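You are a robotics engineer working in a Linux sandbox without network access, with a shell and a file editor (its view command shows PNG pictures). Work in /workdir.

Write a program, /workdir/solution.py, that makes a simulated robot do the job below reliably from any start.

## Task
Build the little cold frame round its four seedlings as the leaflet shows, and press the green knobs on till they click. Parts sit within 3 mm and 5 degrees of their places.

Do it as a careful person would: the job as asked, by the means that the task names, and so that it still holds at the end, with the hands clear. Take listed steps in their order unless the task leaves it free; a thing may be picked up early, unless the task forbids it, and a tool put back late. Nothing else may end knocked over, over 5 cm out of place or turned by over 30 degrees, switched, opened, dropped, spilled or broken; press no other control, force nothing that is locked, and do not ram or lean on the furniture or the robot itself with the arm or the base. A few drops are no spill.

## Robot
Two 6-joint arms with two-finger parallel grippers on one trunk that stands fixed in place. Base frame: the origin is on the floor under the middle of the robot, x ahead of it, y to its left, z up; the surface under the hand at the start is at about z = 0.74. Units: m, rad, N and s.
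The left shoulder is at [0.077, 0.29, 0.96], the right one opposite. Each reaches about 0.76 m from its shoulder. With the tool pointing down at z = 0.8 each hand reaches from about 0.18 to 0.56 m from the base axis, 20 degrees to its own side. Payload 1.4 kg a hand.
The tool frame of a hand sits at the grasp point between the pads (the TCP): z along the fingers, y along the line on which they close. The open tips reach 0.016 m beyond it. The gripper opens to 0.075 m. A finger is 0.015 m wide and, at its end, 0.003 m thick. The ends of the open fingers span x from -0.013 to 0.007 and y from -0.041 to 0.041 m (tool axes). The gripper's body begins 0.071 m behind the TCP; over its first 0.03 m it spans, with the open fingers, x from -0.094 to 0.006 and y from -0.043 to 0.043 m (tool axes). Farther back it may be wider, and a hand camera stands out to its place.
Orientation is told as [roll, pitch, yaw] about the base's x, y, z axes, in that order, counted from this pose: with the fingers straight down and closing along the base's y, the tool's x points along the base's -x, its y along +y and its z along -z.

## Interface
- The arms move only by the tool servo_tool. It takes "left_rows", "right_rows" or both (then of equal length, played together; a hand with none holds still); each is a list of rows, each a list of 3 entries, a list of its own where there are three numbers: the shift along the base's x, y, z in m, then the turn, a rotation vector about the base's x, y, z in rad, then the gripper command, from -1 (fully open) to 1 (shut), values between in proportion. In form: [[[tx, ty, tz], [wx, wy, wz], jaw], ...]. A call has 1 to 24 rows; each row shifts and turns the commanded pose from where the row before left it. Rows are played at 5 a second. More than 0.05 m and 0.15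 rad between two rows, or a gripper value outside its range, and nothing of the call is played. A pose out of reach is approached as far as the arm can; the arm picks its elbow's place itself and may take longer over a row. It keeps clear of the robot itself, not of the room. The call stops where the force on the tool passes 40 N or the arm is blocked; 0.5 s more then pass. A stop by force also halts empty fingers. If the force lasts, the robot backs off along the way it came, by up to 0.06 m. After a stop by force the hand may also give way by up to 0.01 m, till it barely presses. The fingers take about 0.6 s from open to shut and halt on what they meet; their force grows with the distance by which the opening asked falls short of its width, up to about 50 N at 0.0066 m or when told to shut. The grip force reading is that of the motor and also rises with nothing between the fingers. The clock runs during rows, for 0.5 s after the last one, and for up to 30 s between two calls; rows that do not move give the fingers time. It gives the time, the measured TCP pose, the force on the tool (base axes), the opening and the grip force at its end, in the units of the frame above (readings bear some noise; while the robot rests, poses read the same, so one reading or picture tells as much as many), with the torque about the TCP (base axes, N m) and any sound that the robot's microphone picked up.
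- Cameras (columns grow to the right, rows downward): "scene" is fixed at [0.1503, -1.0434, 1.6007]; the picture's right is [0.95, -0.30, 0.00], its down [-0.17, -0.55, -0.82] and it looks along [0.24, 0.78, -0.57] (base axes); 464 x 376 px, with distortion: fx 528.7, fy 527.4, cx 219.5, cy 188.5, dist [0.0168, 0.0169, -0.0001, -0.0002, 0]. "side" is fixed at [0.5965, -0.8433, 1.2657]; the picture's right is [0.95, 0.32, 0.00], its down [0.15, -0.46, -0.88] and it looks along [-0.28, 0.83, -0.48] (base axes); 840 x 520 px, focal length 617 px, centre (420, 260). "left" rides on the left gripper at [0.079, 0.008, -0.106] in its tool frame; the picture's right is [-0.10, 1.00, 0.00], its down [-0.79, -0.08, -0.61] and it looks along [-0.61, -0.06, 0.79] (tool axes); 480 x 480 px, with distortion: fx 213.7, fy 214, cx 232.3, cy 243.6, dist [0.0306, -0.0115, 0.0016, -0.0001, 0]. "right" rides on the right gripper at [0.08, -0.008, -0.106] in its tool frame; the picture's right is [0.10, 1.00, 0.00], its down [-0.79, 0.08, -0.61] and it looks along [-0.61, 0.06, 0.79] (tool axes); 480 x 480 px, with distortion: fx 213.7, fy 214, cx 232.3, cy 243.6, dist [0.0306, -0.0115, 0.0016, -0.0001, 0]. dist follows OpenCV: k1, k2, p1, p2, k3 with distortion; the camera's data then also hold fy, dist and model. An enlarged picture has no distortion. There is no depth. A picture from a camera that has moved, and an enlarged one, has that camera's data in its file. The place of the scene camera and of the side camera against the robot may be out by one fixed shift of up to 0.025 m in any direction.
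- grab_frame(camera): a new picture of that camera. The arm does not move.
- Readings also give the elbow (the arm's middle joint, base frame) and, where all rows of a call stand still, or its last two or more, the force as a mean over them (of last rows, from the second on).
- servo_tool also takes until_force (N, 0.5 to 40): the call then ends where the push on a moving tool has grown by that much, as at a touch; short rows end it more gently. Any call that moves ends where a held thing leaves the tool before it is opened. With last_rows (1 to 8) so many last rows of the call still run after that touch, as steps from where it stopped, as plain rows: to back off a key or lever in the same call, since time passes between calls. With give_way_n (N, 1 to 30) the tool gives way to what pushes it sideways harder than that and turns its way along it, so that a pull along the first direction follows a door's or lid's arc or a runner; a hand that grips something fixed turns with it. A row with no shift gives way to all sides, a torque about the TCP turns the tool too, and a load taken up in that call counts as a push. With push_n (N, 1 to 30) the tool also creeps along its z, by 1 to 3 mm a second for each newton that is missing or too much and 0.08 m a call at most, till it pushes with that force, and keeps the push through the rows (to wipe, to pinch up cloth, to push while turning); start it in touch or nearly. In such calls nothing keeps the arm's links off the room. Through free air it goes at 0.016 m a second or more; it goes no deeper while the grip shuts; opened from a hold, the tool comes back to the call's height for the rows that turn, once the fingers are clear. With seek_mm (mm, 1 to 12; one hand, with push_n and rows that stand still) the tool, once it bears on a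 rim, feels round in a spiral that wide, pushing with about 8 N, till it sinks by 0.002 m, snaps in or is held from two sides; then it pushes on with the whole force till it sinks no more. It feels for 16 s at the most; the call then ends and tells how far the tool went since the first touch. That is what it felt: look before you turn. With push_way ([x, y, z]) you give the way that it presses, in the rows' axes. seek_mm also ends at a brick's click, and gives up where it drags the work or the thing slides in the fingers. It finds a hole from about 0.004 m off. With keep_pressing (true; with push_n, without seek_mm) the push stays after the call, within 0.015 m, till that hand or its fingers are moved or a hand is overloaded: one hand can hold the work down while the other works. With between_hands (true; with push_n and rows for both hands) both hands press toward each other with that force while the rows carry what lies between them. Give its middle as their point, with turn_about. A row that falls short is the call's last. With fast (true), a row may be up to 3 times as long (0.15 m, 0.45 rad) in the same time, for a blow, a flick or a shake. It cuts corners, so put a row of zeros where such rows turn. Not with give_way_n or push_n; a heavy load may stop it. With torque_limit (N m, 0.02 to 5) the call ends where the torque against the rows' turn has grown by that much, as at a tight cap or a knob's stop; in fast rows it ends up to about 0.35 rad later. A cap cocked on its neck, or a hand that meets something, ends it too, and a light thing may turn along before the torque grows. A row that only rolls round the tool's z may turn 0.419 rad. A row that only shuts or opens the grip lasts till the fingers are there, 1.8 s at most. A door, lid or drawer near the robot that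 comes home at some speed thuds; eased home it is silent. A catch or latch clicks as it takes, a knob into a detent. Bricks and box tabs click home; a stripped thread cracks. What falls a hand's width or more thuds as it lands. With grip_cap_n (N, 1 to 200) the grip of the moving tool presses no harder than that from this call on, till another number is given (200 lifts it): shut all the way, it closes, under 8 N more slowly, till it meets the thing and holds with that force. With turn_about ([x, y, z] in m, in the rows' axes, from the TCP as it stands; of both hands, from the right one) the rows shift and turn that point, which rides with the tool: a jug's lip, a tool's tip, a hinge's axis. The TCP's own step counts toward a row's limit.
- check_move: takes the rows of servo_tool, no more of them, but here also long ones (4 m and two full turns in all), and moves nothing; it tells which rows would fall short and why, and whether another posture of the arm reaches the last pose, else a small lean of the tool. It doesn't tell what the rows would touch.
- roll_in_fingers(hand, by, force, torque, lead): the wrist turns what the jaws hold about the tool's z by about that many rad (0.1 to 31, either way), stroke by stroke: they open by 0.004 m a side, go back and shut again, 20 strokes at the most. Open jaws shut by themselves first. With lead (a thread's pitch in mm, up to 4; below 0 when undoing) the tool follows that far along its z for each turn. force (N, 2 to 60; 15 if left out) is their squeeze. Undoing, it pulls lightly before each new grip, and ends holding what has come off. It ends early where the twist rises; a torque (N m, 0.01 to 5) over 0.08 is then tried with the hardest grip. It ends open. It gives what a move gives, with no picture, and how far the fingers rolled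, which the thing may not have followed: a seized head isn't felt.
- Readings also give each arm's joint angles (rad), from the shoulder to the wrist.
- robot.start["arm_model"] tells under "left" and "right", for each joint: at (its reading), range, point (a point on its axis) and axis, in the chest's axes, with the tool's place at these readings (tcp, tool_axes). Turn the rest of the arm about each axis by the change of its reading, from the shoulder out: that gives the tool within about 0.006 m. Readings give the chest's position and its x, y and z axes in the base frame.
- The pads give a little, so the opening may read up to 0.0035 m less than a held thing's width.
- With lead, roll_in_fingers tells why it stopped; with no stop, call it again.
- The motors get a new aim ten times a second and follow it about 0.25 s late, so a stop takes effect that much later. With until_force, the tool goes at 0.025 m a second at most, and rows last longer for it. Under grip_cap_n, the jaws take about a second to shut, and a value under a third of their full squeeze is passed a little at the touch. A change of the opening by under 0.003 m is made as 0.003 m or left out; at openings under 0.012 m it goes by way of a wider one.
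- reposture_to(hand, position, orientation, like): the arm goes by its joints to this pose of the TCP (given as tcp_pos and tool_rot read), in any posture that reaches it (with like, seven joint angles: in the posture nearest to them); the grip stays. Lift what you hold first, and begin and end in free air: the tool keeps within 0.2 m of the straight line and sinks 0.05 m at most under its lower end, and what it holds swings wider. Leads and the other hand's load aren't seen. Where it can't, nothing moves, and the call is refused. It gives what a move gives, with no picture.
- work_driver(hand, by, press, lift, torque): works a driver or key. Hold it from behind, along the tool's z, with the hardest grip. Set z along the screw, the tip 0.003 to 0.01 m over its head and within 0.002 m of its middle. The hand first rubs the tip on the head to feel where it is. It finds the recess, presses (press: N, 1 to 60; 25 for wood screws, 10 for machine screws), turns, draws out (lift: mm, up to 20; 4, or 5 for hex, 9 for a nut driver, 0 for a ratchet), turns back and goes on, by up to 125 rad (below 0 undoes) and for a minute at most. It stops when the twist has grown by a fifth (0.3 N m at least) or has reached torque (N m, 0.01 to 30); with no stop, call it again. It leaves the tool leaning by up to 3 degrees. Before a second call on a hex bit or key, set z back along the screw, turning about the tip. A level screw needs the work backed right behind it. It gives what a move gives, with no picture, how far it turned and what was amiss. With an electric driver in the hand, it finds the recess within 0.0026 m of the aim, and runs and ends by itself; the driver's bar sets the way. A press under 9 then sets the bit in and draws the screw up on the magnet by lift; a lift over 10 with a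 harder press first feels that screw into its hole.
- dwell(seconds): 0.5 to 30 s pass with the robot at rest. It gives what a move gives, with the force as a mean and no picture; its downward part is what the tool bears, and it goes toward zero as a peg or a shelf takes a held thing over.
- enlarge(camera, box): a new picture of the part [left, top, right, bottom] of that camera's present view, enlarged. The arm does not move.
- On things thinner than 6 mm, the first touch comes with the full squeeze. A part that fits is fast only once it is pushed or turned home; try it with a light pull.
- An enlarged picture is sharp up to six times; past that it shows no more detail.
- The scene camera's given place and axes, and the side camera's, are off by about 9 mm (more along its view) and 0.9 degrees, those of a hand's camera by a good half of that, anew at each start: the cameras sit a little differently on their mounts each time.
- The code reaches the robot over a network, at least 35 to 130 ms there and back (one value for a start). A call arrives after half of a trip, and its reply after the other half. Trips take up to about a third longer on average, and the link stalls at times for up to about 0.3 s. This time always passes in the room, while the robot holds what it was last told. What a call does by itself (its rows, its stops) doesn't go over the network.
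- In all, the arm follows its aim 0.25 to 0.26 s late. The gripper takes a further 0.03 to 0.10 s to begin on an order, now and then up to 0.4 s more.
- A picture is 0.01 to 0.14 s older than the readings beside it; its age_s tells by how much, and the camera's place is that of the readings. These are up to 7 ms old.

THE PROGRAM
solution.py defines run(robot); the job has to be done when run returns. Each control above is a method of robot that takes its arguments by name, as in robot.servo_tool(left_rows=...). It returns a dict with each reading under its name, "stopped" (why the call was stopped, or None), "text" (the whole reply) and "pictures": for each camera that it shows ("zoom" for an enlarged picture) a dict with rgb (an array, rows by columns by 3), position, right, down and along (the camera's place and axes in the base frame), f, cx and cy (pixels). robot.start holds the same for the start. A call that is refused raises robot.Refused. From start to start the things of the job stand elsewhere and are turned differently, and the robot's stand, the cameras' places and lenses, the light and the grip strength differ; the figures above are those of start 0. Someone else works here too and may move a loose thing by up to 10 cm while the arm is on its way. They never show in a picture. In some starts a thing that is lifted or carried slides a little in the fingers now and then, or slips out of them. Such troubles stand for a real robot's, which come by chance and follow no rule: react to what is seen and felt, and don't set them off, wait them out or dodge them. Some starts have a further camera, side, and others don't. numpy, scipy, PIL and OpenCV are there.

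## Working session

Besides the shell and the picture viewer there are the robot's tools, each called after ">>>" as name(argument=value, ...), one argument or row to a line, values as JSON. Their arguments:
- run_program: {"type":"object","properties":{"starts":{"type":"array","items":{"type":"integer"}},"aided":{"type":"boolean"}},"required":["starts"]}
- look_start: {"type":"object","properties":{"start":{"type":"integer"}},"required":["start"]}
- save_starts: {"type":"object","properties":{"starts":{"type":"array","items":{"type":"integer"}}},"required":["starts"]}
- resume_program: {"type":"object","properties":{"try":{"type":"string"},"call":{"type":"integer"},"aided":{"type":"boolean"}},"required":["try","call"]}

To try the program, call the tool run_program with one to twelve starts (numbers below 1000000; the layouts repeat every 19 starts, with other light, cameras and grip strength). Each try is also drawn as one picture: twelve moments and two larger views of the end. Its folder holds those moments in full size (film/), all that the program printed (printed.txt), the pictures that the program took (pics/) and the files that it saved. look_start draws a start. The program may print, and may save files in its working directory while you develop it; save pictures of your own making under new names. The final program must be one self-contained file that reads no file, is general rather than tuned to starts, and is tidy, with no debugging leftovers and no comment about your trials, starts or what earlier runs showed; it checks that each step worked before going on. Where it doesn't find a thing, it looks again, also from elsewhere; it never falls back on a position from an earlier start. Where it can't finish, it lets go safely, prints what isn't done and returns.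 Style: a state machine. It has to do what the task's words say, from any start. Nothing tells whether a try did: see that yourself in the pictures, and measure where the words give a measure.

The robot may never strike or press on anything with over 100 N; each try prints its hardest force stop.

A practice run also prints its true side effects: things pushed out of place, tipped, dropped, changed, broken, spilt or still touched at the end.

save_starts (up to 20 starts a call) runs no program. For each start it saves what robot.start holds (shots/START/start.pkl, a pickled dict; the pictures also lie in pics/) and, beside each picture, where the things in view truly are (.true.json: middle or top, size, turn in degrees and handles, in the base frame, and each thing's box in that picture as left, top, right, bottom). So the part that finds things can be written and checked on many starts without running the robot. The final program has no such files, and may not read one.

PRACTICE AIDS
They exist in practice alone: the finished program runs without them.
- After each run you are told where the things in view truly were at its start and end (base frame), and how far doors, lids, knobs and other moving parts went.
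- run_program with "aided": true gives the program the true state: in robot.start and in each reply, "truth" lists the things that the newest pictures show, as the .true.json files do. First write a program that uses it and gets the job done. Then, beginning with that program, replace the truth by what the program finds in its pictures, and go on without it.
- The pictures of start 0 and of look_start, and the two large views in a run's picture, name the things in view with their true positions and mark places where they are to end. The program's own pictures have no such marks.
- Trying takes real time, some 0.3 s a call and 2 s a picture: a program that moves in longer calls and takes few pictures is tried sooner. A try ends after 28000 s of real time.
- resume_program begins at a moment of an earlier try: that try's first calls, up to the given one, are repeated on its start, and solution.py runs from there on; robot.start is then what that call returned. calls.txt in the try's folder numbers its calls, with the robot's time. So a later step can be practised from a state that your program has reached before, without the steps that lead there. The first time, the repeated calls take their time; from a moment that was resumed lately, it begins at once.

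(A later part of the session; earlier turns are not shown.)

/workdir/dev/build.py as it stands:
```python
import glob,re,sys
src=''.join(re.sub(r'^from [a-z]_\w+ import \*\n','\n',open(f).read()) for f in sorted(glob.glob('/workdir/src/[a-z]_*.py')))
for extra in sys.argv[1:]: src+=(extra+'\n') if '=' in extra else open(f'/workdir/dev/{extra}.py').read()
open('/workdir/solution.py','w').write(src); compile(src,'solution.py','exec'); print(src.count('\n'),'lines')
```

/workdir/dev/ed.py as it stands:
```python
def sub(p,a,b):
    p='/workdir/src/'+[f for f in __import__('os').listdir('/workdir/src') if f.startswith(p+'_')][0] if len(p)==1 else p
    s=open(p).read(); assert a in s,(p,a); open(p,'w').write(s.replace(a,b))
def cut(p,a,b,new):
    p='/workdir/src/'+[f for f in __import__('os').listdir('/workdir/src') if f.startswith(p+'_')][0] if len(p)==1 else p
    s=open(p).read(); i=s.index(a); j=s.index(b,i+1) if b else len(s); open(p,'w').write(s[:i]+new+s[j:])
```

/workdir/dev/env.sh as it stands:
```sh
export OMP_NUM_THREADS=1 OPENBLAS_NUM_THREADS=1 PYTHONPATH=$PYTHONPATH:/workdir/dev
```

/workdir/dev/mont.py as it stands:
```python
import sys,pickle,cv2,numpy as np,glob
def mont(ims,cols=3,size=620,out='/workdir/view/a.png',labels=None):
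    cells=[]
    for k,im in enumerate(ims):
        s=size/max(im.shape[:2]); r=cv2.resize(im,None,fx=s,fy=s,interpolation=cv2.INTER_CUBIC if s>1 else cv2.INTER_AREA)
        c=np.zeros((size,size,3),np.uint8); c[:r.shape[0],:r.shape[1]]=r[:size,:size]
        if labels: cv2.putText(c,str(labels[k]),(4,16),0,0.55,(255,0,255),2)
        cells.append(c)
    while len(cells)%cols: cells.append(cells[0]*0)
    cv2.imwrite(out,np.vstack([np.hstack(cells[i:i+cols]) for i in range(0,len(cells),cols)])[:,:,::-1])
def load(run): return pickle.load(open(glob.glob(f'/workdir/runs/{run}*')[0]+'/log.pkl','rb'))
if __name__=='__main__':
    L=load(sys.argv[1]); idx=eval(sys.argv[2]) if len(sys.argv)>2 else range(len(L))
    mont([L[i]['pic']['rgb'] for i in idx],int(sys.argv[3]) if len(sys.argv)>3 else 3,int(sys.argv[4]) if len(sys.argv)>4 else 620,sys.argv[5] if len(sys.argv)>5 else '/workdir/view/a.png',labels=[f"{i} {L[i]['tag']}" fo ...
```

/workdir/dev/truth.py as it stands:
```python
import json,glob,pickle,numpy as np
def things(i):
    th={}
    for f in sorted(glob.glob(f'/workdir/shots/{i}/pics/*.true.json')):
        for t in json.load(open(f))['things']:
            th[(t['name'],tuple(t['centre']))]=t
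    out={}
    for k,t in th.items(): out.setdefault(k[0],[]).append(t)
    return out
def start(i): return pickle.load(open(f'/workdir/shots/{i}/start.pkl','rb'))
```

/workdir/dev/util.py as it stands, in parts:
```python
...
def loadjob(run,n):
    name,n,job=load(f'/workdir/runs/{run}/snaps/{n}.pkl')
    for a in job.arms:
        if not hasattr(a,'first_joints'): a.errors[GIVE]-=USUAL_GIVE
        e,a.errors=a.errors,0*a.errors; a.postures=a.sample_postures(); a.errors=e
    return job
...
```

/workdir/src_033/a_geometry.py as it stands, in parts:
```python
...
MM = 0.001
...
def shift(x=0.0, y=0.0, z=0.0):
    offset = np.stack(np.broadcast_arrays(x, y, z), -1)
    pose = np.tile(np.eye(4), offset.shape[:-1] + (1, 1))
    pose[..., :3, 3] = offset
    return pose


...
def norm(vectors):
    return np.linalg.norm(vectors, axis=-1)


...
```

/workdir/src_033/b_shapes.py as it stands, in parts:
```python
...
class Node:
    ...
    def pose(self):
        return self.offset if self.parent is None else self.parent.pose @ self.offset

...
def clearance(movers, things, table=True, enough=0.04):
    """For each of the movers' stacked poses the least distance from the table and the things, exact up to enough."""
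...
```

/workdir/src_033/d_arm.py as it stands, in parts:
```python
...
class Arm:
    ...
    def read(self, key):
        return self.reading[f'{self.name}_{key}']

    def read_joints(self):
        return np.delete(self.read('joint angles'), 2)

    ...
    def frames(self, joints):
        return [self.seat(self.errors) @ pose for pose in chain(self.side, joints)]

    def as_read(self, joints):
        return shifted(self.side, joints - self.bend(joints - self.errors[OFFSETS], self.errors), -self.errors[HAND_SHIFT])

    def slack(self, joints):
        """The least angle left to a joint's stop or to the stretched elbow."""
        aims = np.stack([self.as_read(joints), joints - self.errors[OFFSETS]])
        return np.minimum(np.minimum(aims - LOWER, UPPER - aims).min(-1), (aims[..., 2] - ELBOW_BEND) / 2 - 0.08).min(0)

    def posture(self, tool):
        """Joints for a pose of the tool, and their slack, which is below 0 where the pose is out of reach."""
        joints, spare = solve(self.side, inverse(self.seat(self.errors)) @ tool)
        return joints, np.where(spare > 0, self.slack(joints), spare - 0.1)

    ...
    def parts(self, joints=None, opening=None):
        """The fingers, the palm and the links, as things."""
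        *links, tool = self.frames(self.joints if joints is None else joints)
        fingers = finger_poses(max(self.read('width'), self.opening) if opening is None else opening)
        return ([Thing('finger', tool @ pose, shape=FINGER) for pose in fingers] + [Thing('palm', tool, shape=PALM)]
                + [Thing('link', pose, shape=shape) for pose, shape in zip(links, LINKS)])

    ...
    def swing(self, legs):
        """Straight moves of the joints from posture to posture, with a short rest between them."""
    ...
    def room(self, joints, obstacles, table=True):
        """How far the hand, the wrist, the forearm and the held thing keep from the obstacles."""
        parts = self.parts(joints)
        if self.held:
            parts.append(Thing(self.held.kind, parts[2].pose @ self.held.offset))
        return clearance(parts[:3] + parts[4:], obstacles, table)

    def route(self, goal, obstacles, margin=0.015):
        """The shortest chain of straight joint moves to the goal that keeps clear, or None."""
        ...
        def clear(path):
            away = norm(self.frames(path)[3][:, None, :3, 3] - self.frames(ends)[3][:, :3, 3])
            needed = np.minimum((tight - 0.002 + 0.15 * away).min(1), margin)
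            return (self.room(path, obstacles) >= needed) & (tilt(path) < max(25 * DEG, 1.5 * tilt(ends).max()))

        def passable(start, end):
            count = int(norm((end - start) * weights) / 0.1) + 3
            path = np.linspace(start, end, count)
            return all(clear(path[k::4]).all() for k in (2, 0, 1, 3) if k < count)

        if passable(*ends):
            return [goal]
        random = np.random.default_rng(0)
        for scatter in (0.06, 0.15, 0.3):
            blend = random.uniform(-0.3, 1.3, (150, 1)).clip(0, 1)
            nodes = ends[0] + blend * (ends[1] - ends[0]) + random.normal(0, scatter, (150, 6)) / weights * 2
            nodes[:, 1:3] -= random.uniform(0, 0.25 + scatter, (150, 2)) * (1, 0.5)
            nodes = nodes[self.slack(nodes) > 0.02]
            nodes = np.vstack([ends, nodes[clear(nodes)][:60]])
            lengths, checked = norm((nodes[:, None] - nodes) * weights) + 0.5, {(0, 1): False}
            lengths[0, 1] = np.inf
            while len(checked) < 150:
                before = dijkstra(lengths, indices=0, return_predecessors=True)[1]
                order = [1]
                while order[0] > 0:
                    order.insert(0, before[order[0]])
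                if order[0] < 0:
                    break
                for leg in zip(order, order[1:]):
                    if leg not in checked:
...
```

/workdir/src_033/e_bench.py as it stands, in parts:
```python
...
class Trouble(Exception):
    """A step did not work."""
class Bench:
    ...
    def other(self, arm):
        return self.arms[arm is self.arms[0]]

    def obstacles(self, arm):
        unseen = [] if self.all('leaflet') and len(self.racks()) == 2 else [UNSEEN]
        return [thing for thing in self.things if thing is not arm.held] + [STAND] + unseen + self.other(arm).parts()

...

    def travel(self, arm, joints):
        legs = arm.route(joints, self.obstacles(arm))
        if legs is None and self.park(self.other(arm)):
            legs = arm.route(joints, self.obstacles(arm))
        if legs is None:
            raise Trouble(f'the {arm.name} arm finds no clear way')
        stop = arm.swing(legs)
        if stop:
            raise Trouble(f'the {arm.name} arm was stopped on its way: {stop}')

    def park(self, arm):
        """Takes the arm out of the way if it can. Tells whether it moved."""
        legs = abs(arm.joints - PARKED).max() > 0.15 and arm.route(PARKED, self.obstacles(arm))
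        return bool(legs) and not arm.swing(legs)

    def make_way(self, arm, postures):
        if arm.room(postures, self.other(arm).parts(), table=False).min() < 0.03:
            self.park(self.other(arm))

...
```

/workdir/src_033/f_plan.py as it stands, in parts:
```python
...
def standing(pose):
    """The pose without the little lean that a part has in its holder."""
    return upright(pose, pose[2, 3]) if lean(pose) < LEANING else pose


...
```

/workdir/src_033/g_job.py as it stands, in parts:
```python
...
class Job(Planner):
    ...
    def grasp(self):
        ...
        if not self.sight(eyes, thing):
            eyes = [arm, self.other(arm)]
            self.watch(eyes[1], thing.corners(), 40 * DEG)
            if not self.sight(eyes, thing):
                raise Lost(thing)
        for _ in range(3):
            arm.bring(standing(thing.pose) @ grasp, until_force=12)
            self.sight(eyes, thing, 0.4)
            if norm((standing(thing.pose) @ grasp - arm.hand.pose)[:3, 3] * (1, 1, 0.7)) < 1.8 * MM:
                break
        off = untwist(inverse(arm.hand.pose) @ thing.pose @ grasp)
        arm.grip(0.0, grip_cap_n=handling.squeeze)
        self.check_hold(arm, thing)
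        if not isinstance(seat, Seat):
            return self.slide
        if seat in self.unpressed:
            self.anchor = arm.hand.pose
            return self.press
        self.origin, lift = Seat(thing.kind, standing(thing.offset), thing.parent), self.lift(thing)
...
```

View /workdir/view/a.png

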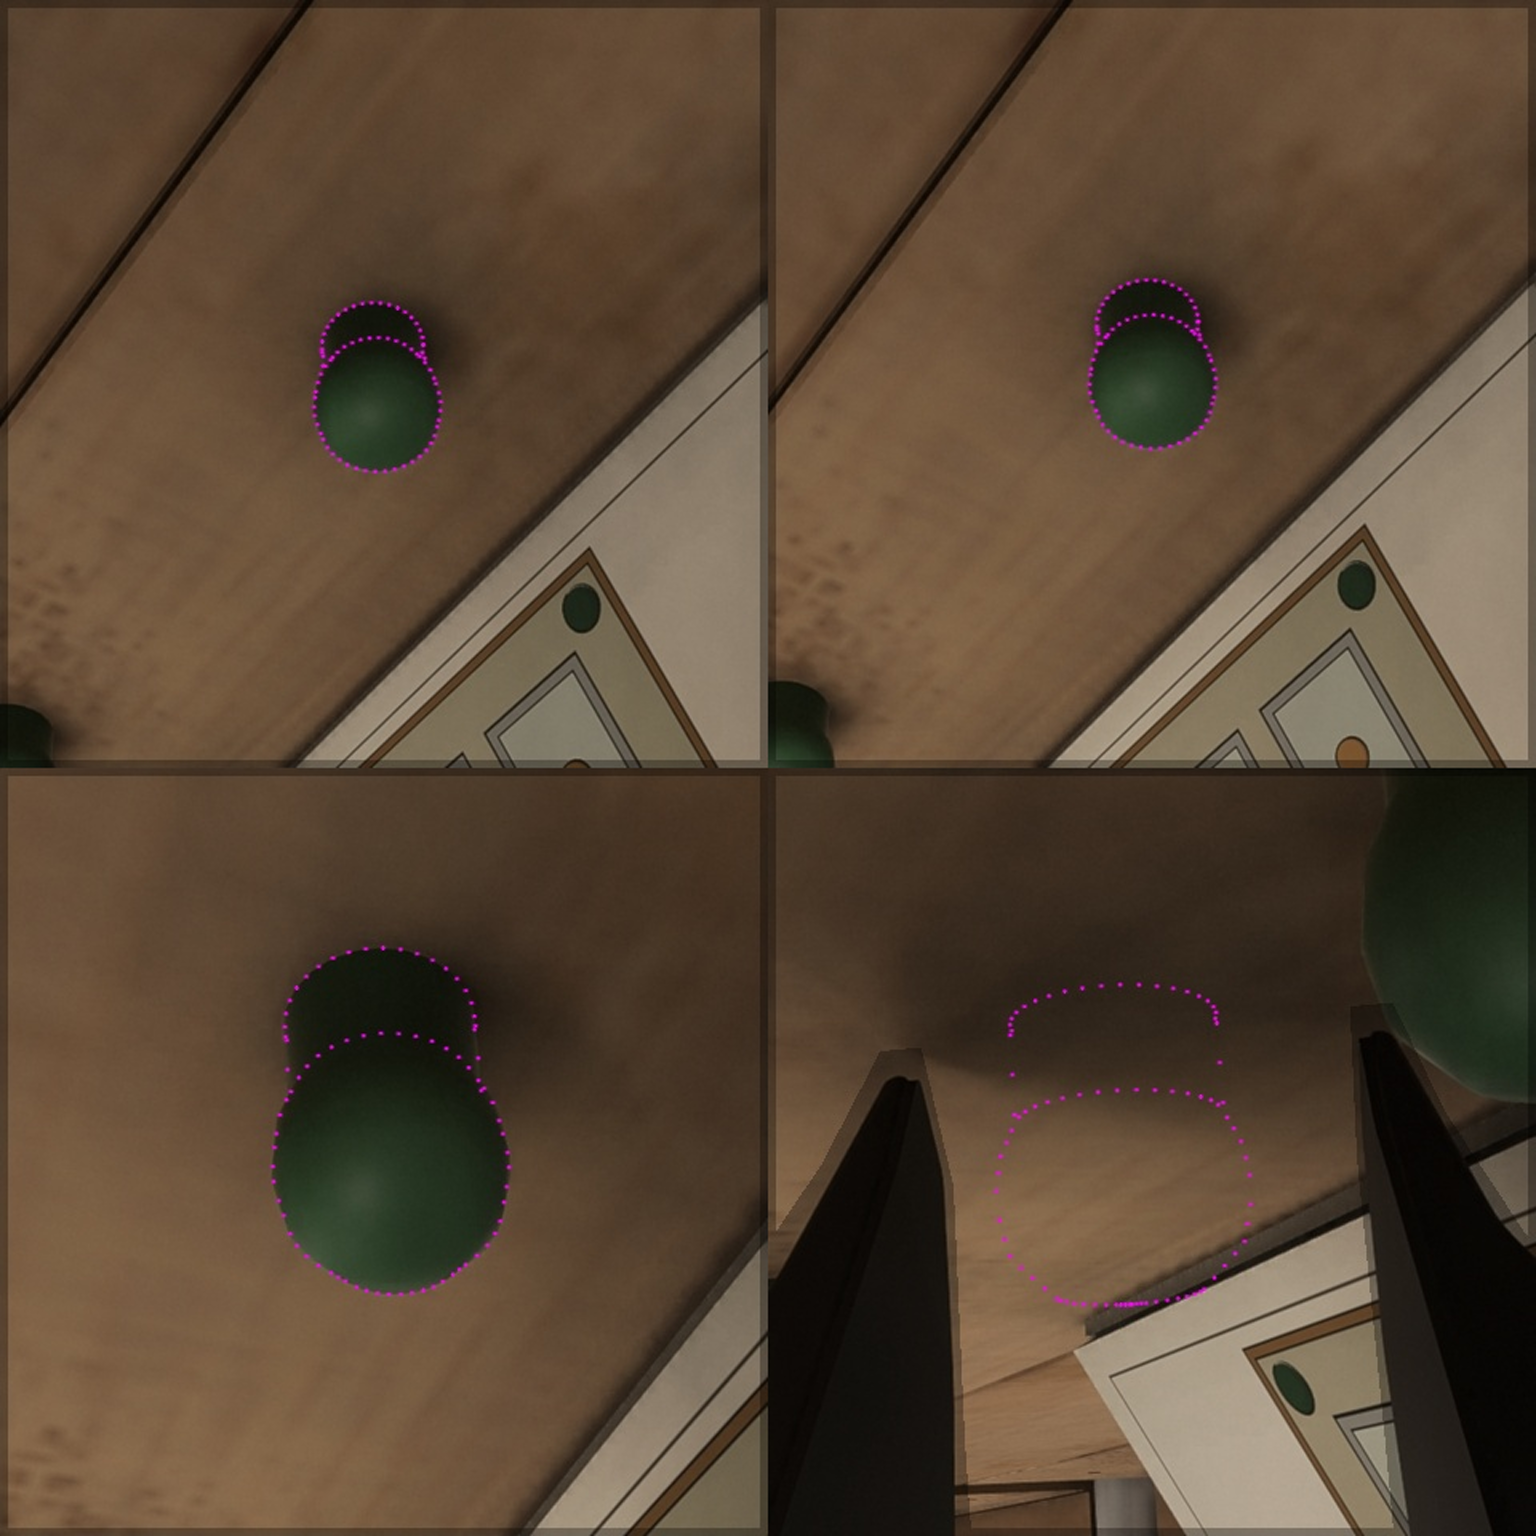

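```bash
cd /workdir/dev; . ./env.sh; cat > t1.py <<'E'
from util import *
job=loadjob('033_start45',568); a,b=job.arms
m=job.move
print(a.joints,a.read_joints(),b.joints,b.hand.pose[:3,3])
goal=a.posture(shift(z=.07)@m.thing.pose@m.grasp); print(goal,a.as_read(goal[0]))
for q in (a.joints,goal[0]):
  print(np.array([[clearance([p],[o],table=False)[0] for o in b.parts()] for p in a.parts(q)])*1000)
job=loadjob('033_start45',550); a,b=job.arms; print(a.joints, a.route(goal[0],job.obstacles(a)))
print(a.reading['text'][:300])
job=loadjob('033_start41',428); a,b=job.arms; m=job.move
goal=a.posture(shift(z=.035)@standing(m.thing.pose)@m.grasp); print(a.joints,b.joints,goal,a.room(np.stack([a.joints,goal[0]]),job.obstacles(a)),a.hand.pose[:3,3])
E
python t1.py; sed -n 549,553p ../runs/033_start45/calls.txt; ls ../runs/033_start45/film | head -20
```

```text
[ 0.42  0.73  1.12  0.92  1.46 -0.33] [ 0.45  0.69  1.13  0.88  1.5  -0.25] [1.09 0.26 1.53 0.87 2.17 0.99] [0.31 0.05 1.01]
(array([ 0.43,  1.06,  0.89,  0.77,  1.27, -0.55]), array(0.24)) [ 0.45  1.01  0.92  0.71  1.31 -0.47]
[[40.   40.   40.   40.   40.   40.  ]
 [40.   40.   40.   40.   40.   40.  ]
 [40.   40.   40.   40.   40.   40.  ]
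 [40.   40.   40.   40.   40.   23.8 ]
 [40.   40.   38.65 40.   40.   31.51]
 [40.   40.   40.   40.   40.   40.  ]]
[[40.   40.   40.   40.   40.   40.  ]
 [40.   40.   40.   40.   40.   40.  ]
 [40.   40.   40.   40.   40.   40.  ]
 [40.   40.   40.   40.   40.   34.6 ]
 [40.   40.   35.97 40.   40.   40.  ]
 [40.   40.   40.   40.   40.   40.  ]]
[ 0.39  0.49  1.45  1.1   1.56 -0.02] [array([ 0.44,  0.53,  1.3 ,  0.98,  1.51, -0.14]), array([ 0.43,  1.06,  0.89,  0.77,  1.27, -0.55])]
clock: 782.1
left_tcp_pos: [0.4115, 0.1463, 0.927]
left_tool_rot: [0.023, -0.168, -0.354]
left_wrist_force: [0.5, -0.6, -1.0]
left_ft_torque: [-0.02, -0.04, 0.04]
left_width: 0.0281
left_grasp_force: 0.1
left_joint angles: [0.419, 0.457, 0.0, 1.456, 1.063, 1.604, 0.065]
left_elbow: [0.185, 0.2439, 1
[-0.06  0.29  1.83  0.68  1.53 -0.12] [-0.5   0.    1.55  1.4   1.57 -0.5 ] (array([-0.31,  1.13,  0.64,  1.19,  1.87,  1.  ]), array(0.12)) [0.03 0.01] [0.44 0.32 0.9 ]
549 782.2 s enlarge
550 782.3 s enlarge
551 785.2 s servo_tool
552 785.3 s enlarge
553 786.2 s servo_tool
00_0s.png
01_37s.png
02_75s.png
03_122s.png
04_181s.png
05_254s.png
06_393s.png
07_567s.png
08_764s.png
09_905s.png
10_1063s.png
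11_1189s.png
```

```bash
cd /workdir/dev; . ./env.sh; python - <<'E'
from ed import *
cut('e',"    def travel(","    def park(",'''    def travel(self, arm, joints):
        """Takes the arm to the posture. Where there is no way, or the robot holds the arm back, the other arm makes room."""
        for _ in range(2):
            legs = arm.route(joints, self.obstacles(arm))
            stop = legs and arm.swing(legs)
            if stop:
                raise Trouble(f'the {arm.name} arm was stopped on its way: {stop}')
            if legs and norm((arm.hand.pose - arm.frames(joints)[3])[:3, 3]) < 0.025 or not self.park(self.other(arm)):
                break
        if not legs:
            raise Trouble(f'the {arm.name} arm finds no clear way')

''')
sub('e',"table=False).min() < 0.03:","table=False).min() < 0.039:")
sub('d',"        random = np.random.default_rng(0)\n        for scatter","        random = np.random.default_rng(0)\n        lifted = self.posture(shift(z=np.array([[0.03], [0.07], [0.12]])) @ self.frames(ends)[3])[0].reshape(-1, 6)\n        for scatter")
sub('d',"            nodes = nodes[self.slack(nodes) > 0.02]","            nodes = np.vstack([lifted, nodes])\n            nodes = nodes[self.slack(nodes) > 0.02]")
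sub('g','''            if norm((standing(thing.pose) @ grasp - arm.hand.pose)[:3, 3] * (1, 1, 0.7)) < 1.8 * MM:
                break
''','''            miss = norm((standing(thing.pose) @ grasp - arm.hand.pose)[:3, 3] * (1, 1, 0.7))
            if miss < 1.8 * MM:
                break
        if miss > 6 * MM:
            raise Trouble(f'the {arm.name} hand does not get round the {thing.kind}')
''')
E
cat > t1.py <<'E'
from util import *
job=loadjob('033_start41',428); a,b=job.arms; m=job.move
goal=a.posture(shift(z=.035)@standing(m.thing.pose)@m.grasp); t=time.time(); print(a.route(goal[0],job.obstacles(a)),time.time()-t)
L=a.posture(shift(z=np.array([.035,.065,.105,.155]))@standing(m.thing.pose)@m.grasp); print(L,a.room(L[0],job.obstacles(a))*1000)
E
python t1.py; grep -n "def clearance" -A28 ../src/b_shapes.py
```

```text
None 3.5835564136505127
(array([[-0.31,  1.13,  0.64,  1.19,  1.87,  1.  ],
       [-0.31,  1.19,  0.42,  1.36,  1.87,  1.  ],
       [-0.31,  1.2 ,  0.24,  1.53,  1.87,  1.  ],
       [-0.31,  1.12,  0.24,  1.61,  1.87,  1.  ]]), array([ 0.12,  0.  , -0.11, -0.13])) [ 7.53 19.8  40.   40.  ]
288:def clearance(movers, things, table=True, enough=0.04):
289-    """For each of the movers' stacked poses the least distance from the table and the things, exact up to enough."""
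290-    least, boxes = enough, [(thing, thing.corners().min(0) - enough, thing.corners().max(0) + enough) for thing in things]
291-    for mover in movers:
292-        poses = mover.pose.reshape(-1, 4, 4)
293-        points = poses[:, :3, :3] @ mover.shape.skin.T + poses[:, :3, 3:]
294-        lows, highs = points.min(2), points.max(2)
295-        least = np.minimum(least, lows[:, 2] - TABLE * table)
296-        for thing, low, high in boxes:
297-            close = np.flatnonzero(((highs > low) & (lows < high)).all(1))
298-            if len(close):
299-                rows, columns = np.nonzero(((points[close] > low[:, None]) & (points[close] < high[:, None])).all(1))
300-                inside = carry(inverse(thing.pose), points[close[rows], :, columns])
301-                np.minimum.at(least, close[rows], thing.shape.distance(inside))
302-    return least
```

```bash
cd /workdir/dev; . ./env.sh; python - <<'E'
from ed import *
sub('d',"        lifted = self.posture(shift(z=np.array([[0.03], [0.07], [0.12]])) @ self.frames(ends)[3])[0].reshape(-1, 6)\n",
'''        tools, lifts = self.frames(ends)[3], np.array([[0.03], [0.07], [0.12]])
        lifted = np.vstack([*self.posture(shift(z=lifts) @ tools)[0], *(ends - lifts[..., None] * (0, 2, 0, 0, 0, 0))])
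''')
sub('d',"        tools, lifts = self.frames(ends)[3], np.array([[0.03], [0.07], [0.12]])\n        lifted = np.vstack([*self.posture(shift(z=lifts) @ tools)[0]","        lifts = np.array([[0.03], [0.07], [0.12]])\n        lifted = np.vstack([*self.posture(shift(z=lifts) @ self.frames(ends)[3])[0]")
E
python t1.py
```

```text
None 5.245012283325195
(array([[-0.31,  1.13,  0.64,  1.19,  1.87,  1.  ],
       [-0.31,  1.19,  0.42,  1.36,  1.87,  1.  ],
       [-0.31,  1.2 ,  0.24,  1.53,  1.87,  1.  ],
       [-0.31,  1.12,  0.24,  1.61,  1.87,  1.  ]]), array([ 0.12,  0.  , -0.11, -0.13])) [ 7.53 19.8  40.   40.  ]
```

```bash
cd /workdir/dev; . ./env.sh; cat > t1.py <<'E'
from util import *
job=loadjob('033_start41',428); a,b=job.arms; m=job.move
goal=a.posture(shift(z=.035)@standing(m.thing.pose)@m.grasp)[0]; O=job.obstacles(a)
print([(o.kind,i,round(clearance([p],[o],table=False)[0]*1000,1)) for o in O for i,p in enumerate(a.parts(goal)) if clearance([p],[o],table=False)[0]<.03])
for d in ((0,.06,0,0,0,0),(0,.06,0,-.06,0,0)):
  P=np.linspace(goal,goal-d,7); print(a.room(P,O)*1000,norm(a.frames(P)[3][:,:3,3]-a.frames(goal)[3][:3,3])*1000)
print([(t.kind,t.pose[:3,3]*1000) for t in job.things if 'pane' in t.kind],a.opening,a.read('width'))
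E
python t1.py
```

```text
[('long pane', 0, np.float64(20.9)), ('long pane', 0, np.float64(8.2)), ('long pane', 1, np.float64(7.5)), ('stand', 3, np.float64(-42.2))]
[ 7.53  7.1   6.03  5.    9.9  14.96 20.02] [ 0.    5.24 10.49 15.73 20.98 26.22 31.46]
[ 7.53  6.42  5.27  4.5   9.34 14.17 18.9 ] [ 0.    5.06 10.12 15.17 20.23 25.29 30.34]
[('pane rack', array([508.43, 515.17, 740.47])), ('short pane', array([424.11, 132.75, 761.58])), ('short pane', array([436.27, 322.73, 761.51])), ('long pane', array([528.19, 511.21, 746.42])), ('long pane', array([567.38, 502.36, 746.45]))] 0.02 0.01
```

```bash
cd /workdir/dev; . ./env.sh; python - <<'E'
from ed import *
sub('d',"lifts = np.array([[0.03], [0.07], [0.12]])","lifts = np.array([[0.02], [0.06], [0.12]])")
E
cat >> t1.py <<'E'
t=time.time(); print(a.route(goal,O),time.time()-t)
E
python t1.py | tail -1; python build.py suffix "DROPS={'post':[1],'knob':[0,2],'lid':[0]}"
```

```text
None 3.645825147628784
2379 lines
```

```bash
cd /workdir/dev; . ./env.sh; cat >> t1.py <<'E'
L,s=a.posture(shift(z=.02)@a.frames(goal)[3]); print(L,s,a.room(np.linspace(goal,L,5),O)*1000, (a.frames(goal)[3]-m.thing.pose)[:3,3]*1000)
for d in ((0,.06,0,0,0,0),):
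  P=np.linspace(L,L-d,7); print(a.room(P,O)*1000,norm(a.frames(P)[3][:,:3,3]-a.frames(goal)[3][:3,3])*1000)
E
python t1.py | tail -2
```

```text
[-0.31  1.16  0.52  1.29  1.87  1.  ] 0.05575439910522513 [7.53 7.75 7.81 7.75 9.81] [ -6.06 -26.19  98.32]
[ 9.81 14.8  19.82 24.85 29.88 34.93 39.98] [20.   25.13 30.3  35.48 40.67 45.87 51.07]
```

```bash
cd /workdir/dev; . ./env.sh; python - <<'E'
from ed import *
sub('d',"for scatter in (0.06, 0.15, 0.3):","for scatter, count in ((0.06, 24), (0.06, 60), (0.15, 60), (0.3, 60)):")
sub('d',"nodes[clear(nodes)][:60]","nodes[clear(nodes)][:count]")
sub('d',"while len(checked) < 150:","while len(checked) < 250:")
E
python t1.py | tail -3 | head -1;  python build.py suffix "DROPS={'post':[1],'knob':[0,2],'lid':[0]}"
```

```text
[array([-0.3 , -0.18,  1.44,  0.66,  2.03, -0.66]), array([-0.31,  1.13,  0.64,  1.19,  1.87,  1.  ])] 5.02400541305542
2379 lines
```

```bash
cd /workdir/dev; . ./env.sh; cat > t1.py <<'E'
from util import *
job=loadjob('033_start41',428); a,b=job.arms; m=job.move
goal=a.posture(shift(z=.035)@standing(m.thing.pose)@m.grasp)[0]; O=job.obstacles(a)
ends=np.stack([a.joints,goal]); lifts = np.array([[0.02], [0.06], [0.12]])
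lifted = np.vstack([*a.posture(shift(z=lifts) @ a.frames(ends)[3])[0], *(ends - lifts[..., None] * (0, 2, 0, 0, 0, 0))])
print(np.c_[lifted,a.slack(lifted),a.room(lifted,O)*1000])
for s,e in ((a.joints,lifted[9]),(a.joints,lifted[1]),(lifted[9],lifted[1]),(lifted[1],goal)):
  P=np.linspace(s,e,14); print(a.room(P,O)*1000,norm(a.frames(P)[3][:,:3,3]-a.frames(goal)[3][:3,3])*1000)
E
python t1.py
```

```text
[[-0.06  0.27  1.77  0.75  1.53 -0.12  0.68 40.  ]
 [-0.31  1.16  0.52  1.29  1.87  1.    0.06  9.81]
 [-0.06  0.25  1.64  0.91  1.53 -0.12  0.6  40.  ]
 [-0.31  1.22  0.24  1.51  1.87  1.   -0.08 40.  ]
 [-0.06  0.26  1.39  1.15  1.53 -0.12  0.36 40.  ]
 [-0.31  1.12  0.24  1.61  1.87  1.   -0.1  40.  ]
 [-0.06  0.25  1.83  0.68  1.53 -0.12  0.71 40.  ]
 [-0.31  1.09  0.64  1.19  1.87  1.    0.12  9.9 ]
 [-0.06  0.17  1.83  0.68  1.53 -0.12  0.71 40.  ]
 [-0.31  1.01  0.64  1.19  1.87  1.    0.12 40.  ]
 [-0.06  0.05  1.83  0.68  1.53 -0.12  0.71 40.  ]
 [-0.31  0.89  0.64  1.19  1.87  1.    0.11 40.  ]]
[30.2  32.41 25.87 26.87 30.26 39.5  40.   40.   40.   40.   40.   40.   40.   40.  ] [206.99 192.67 178.57 164.71 151.11 137.82 124.91 112.48 100.67  89.71  79.93  71.8   65.91  62.9 ]
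[30.2  32.13 22.84 22.78 26.31 31.36 40.   40.   39.05 34.51 29.25 23.34 16.87  9.81] [206.99 191.89 176.87 161.9  146.97 132.08 117.21 102.37  87.56  72.81  58.19  43.89  30.47  20.  ]
[40.   40.   40.   40.   37.94 34.78 31.63 28.49 25.36 22.23 19.11 16.   12.89  9.81] [62.9  59.58 56.26 52.94 49.62 46.3  42.98 39.66 36.35 33.05 29.75 26.47 23.22 20.  ]
[9.81 8.28 7.68 7.74 7.77 7.8  7.82 7.81 7.8  7.77 7.74 7.69 7.63 7.53] [20.   18.47 16.95 15.42 13.88 12.35 10.81  9.27  7.73  6.19  4.65  3.1   1.55  0.  ]
```

```bash
cd /workdir/dev; . ./env.sh; python - <<'E'
from ed import *
sub('d',"(tight - 0.002 + 0.15 * away).min(1)","(tight - 0.002 + 0.2 * (away - 0.015).clip(0, None)).min(1)")
sub('d',"for scatter, count in ((0.06, 24), (0.06, 60), (0.15, 60), (0.3, 60)):","for scatter in (0.06, 0.15, 0.3):")
sub('d',"nodes[clear(nodes)][:count]","nodes[clear(nodes)][:60]")
E
cat > t1.py <<'E'
from util import *
job=loadjob('033_start41',428); a,b=job.arms; m=job.move
goal=a.posture(shift(z=.035)@standing(m.thing.pose)@m.grasp)[0]; O=job.obstacles(a)
t=time.time(); print(a.route(goal,O),time.time()-t)
E
python t1.py; python build.py suffix "DROPS={'post':[1],'knob':[0,2],'lid':[0]}"
```

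```text
[array([-0.17,  0.52,  1.36,  0.87,  1.75,  0.2 ]), array([-0.31,  1.13,  0.64,  1.19,  1.87,  1.  ])] 0.10840463638305664
2379 lines
```

```bash
cd /workdir/dev; . ./env.sh; python build.py suffix "R_=np.random.default_rng()" "DROPS={'post':[int(R_.integers(6))],'knob':[int(R_.integers(2)),2+int(R_.integers(2))],'lid':[int(R_.integers(2))],'frame':[int(R_.integers(4))]}"
```

```text
2380 lines
```

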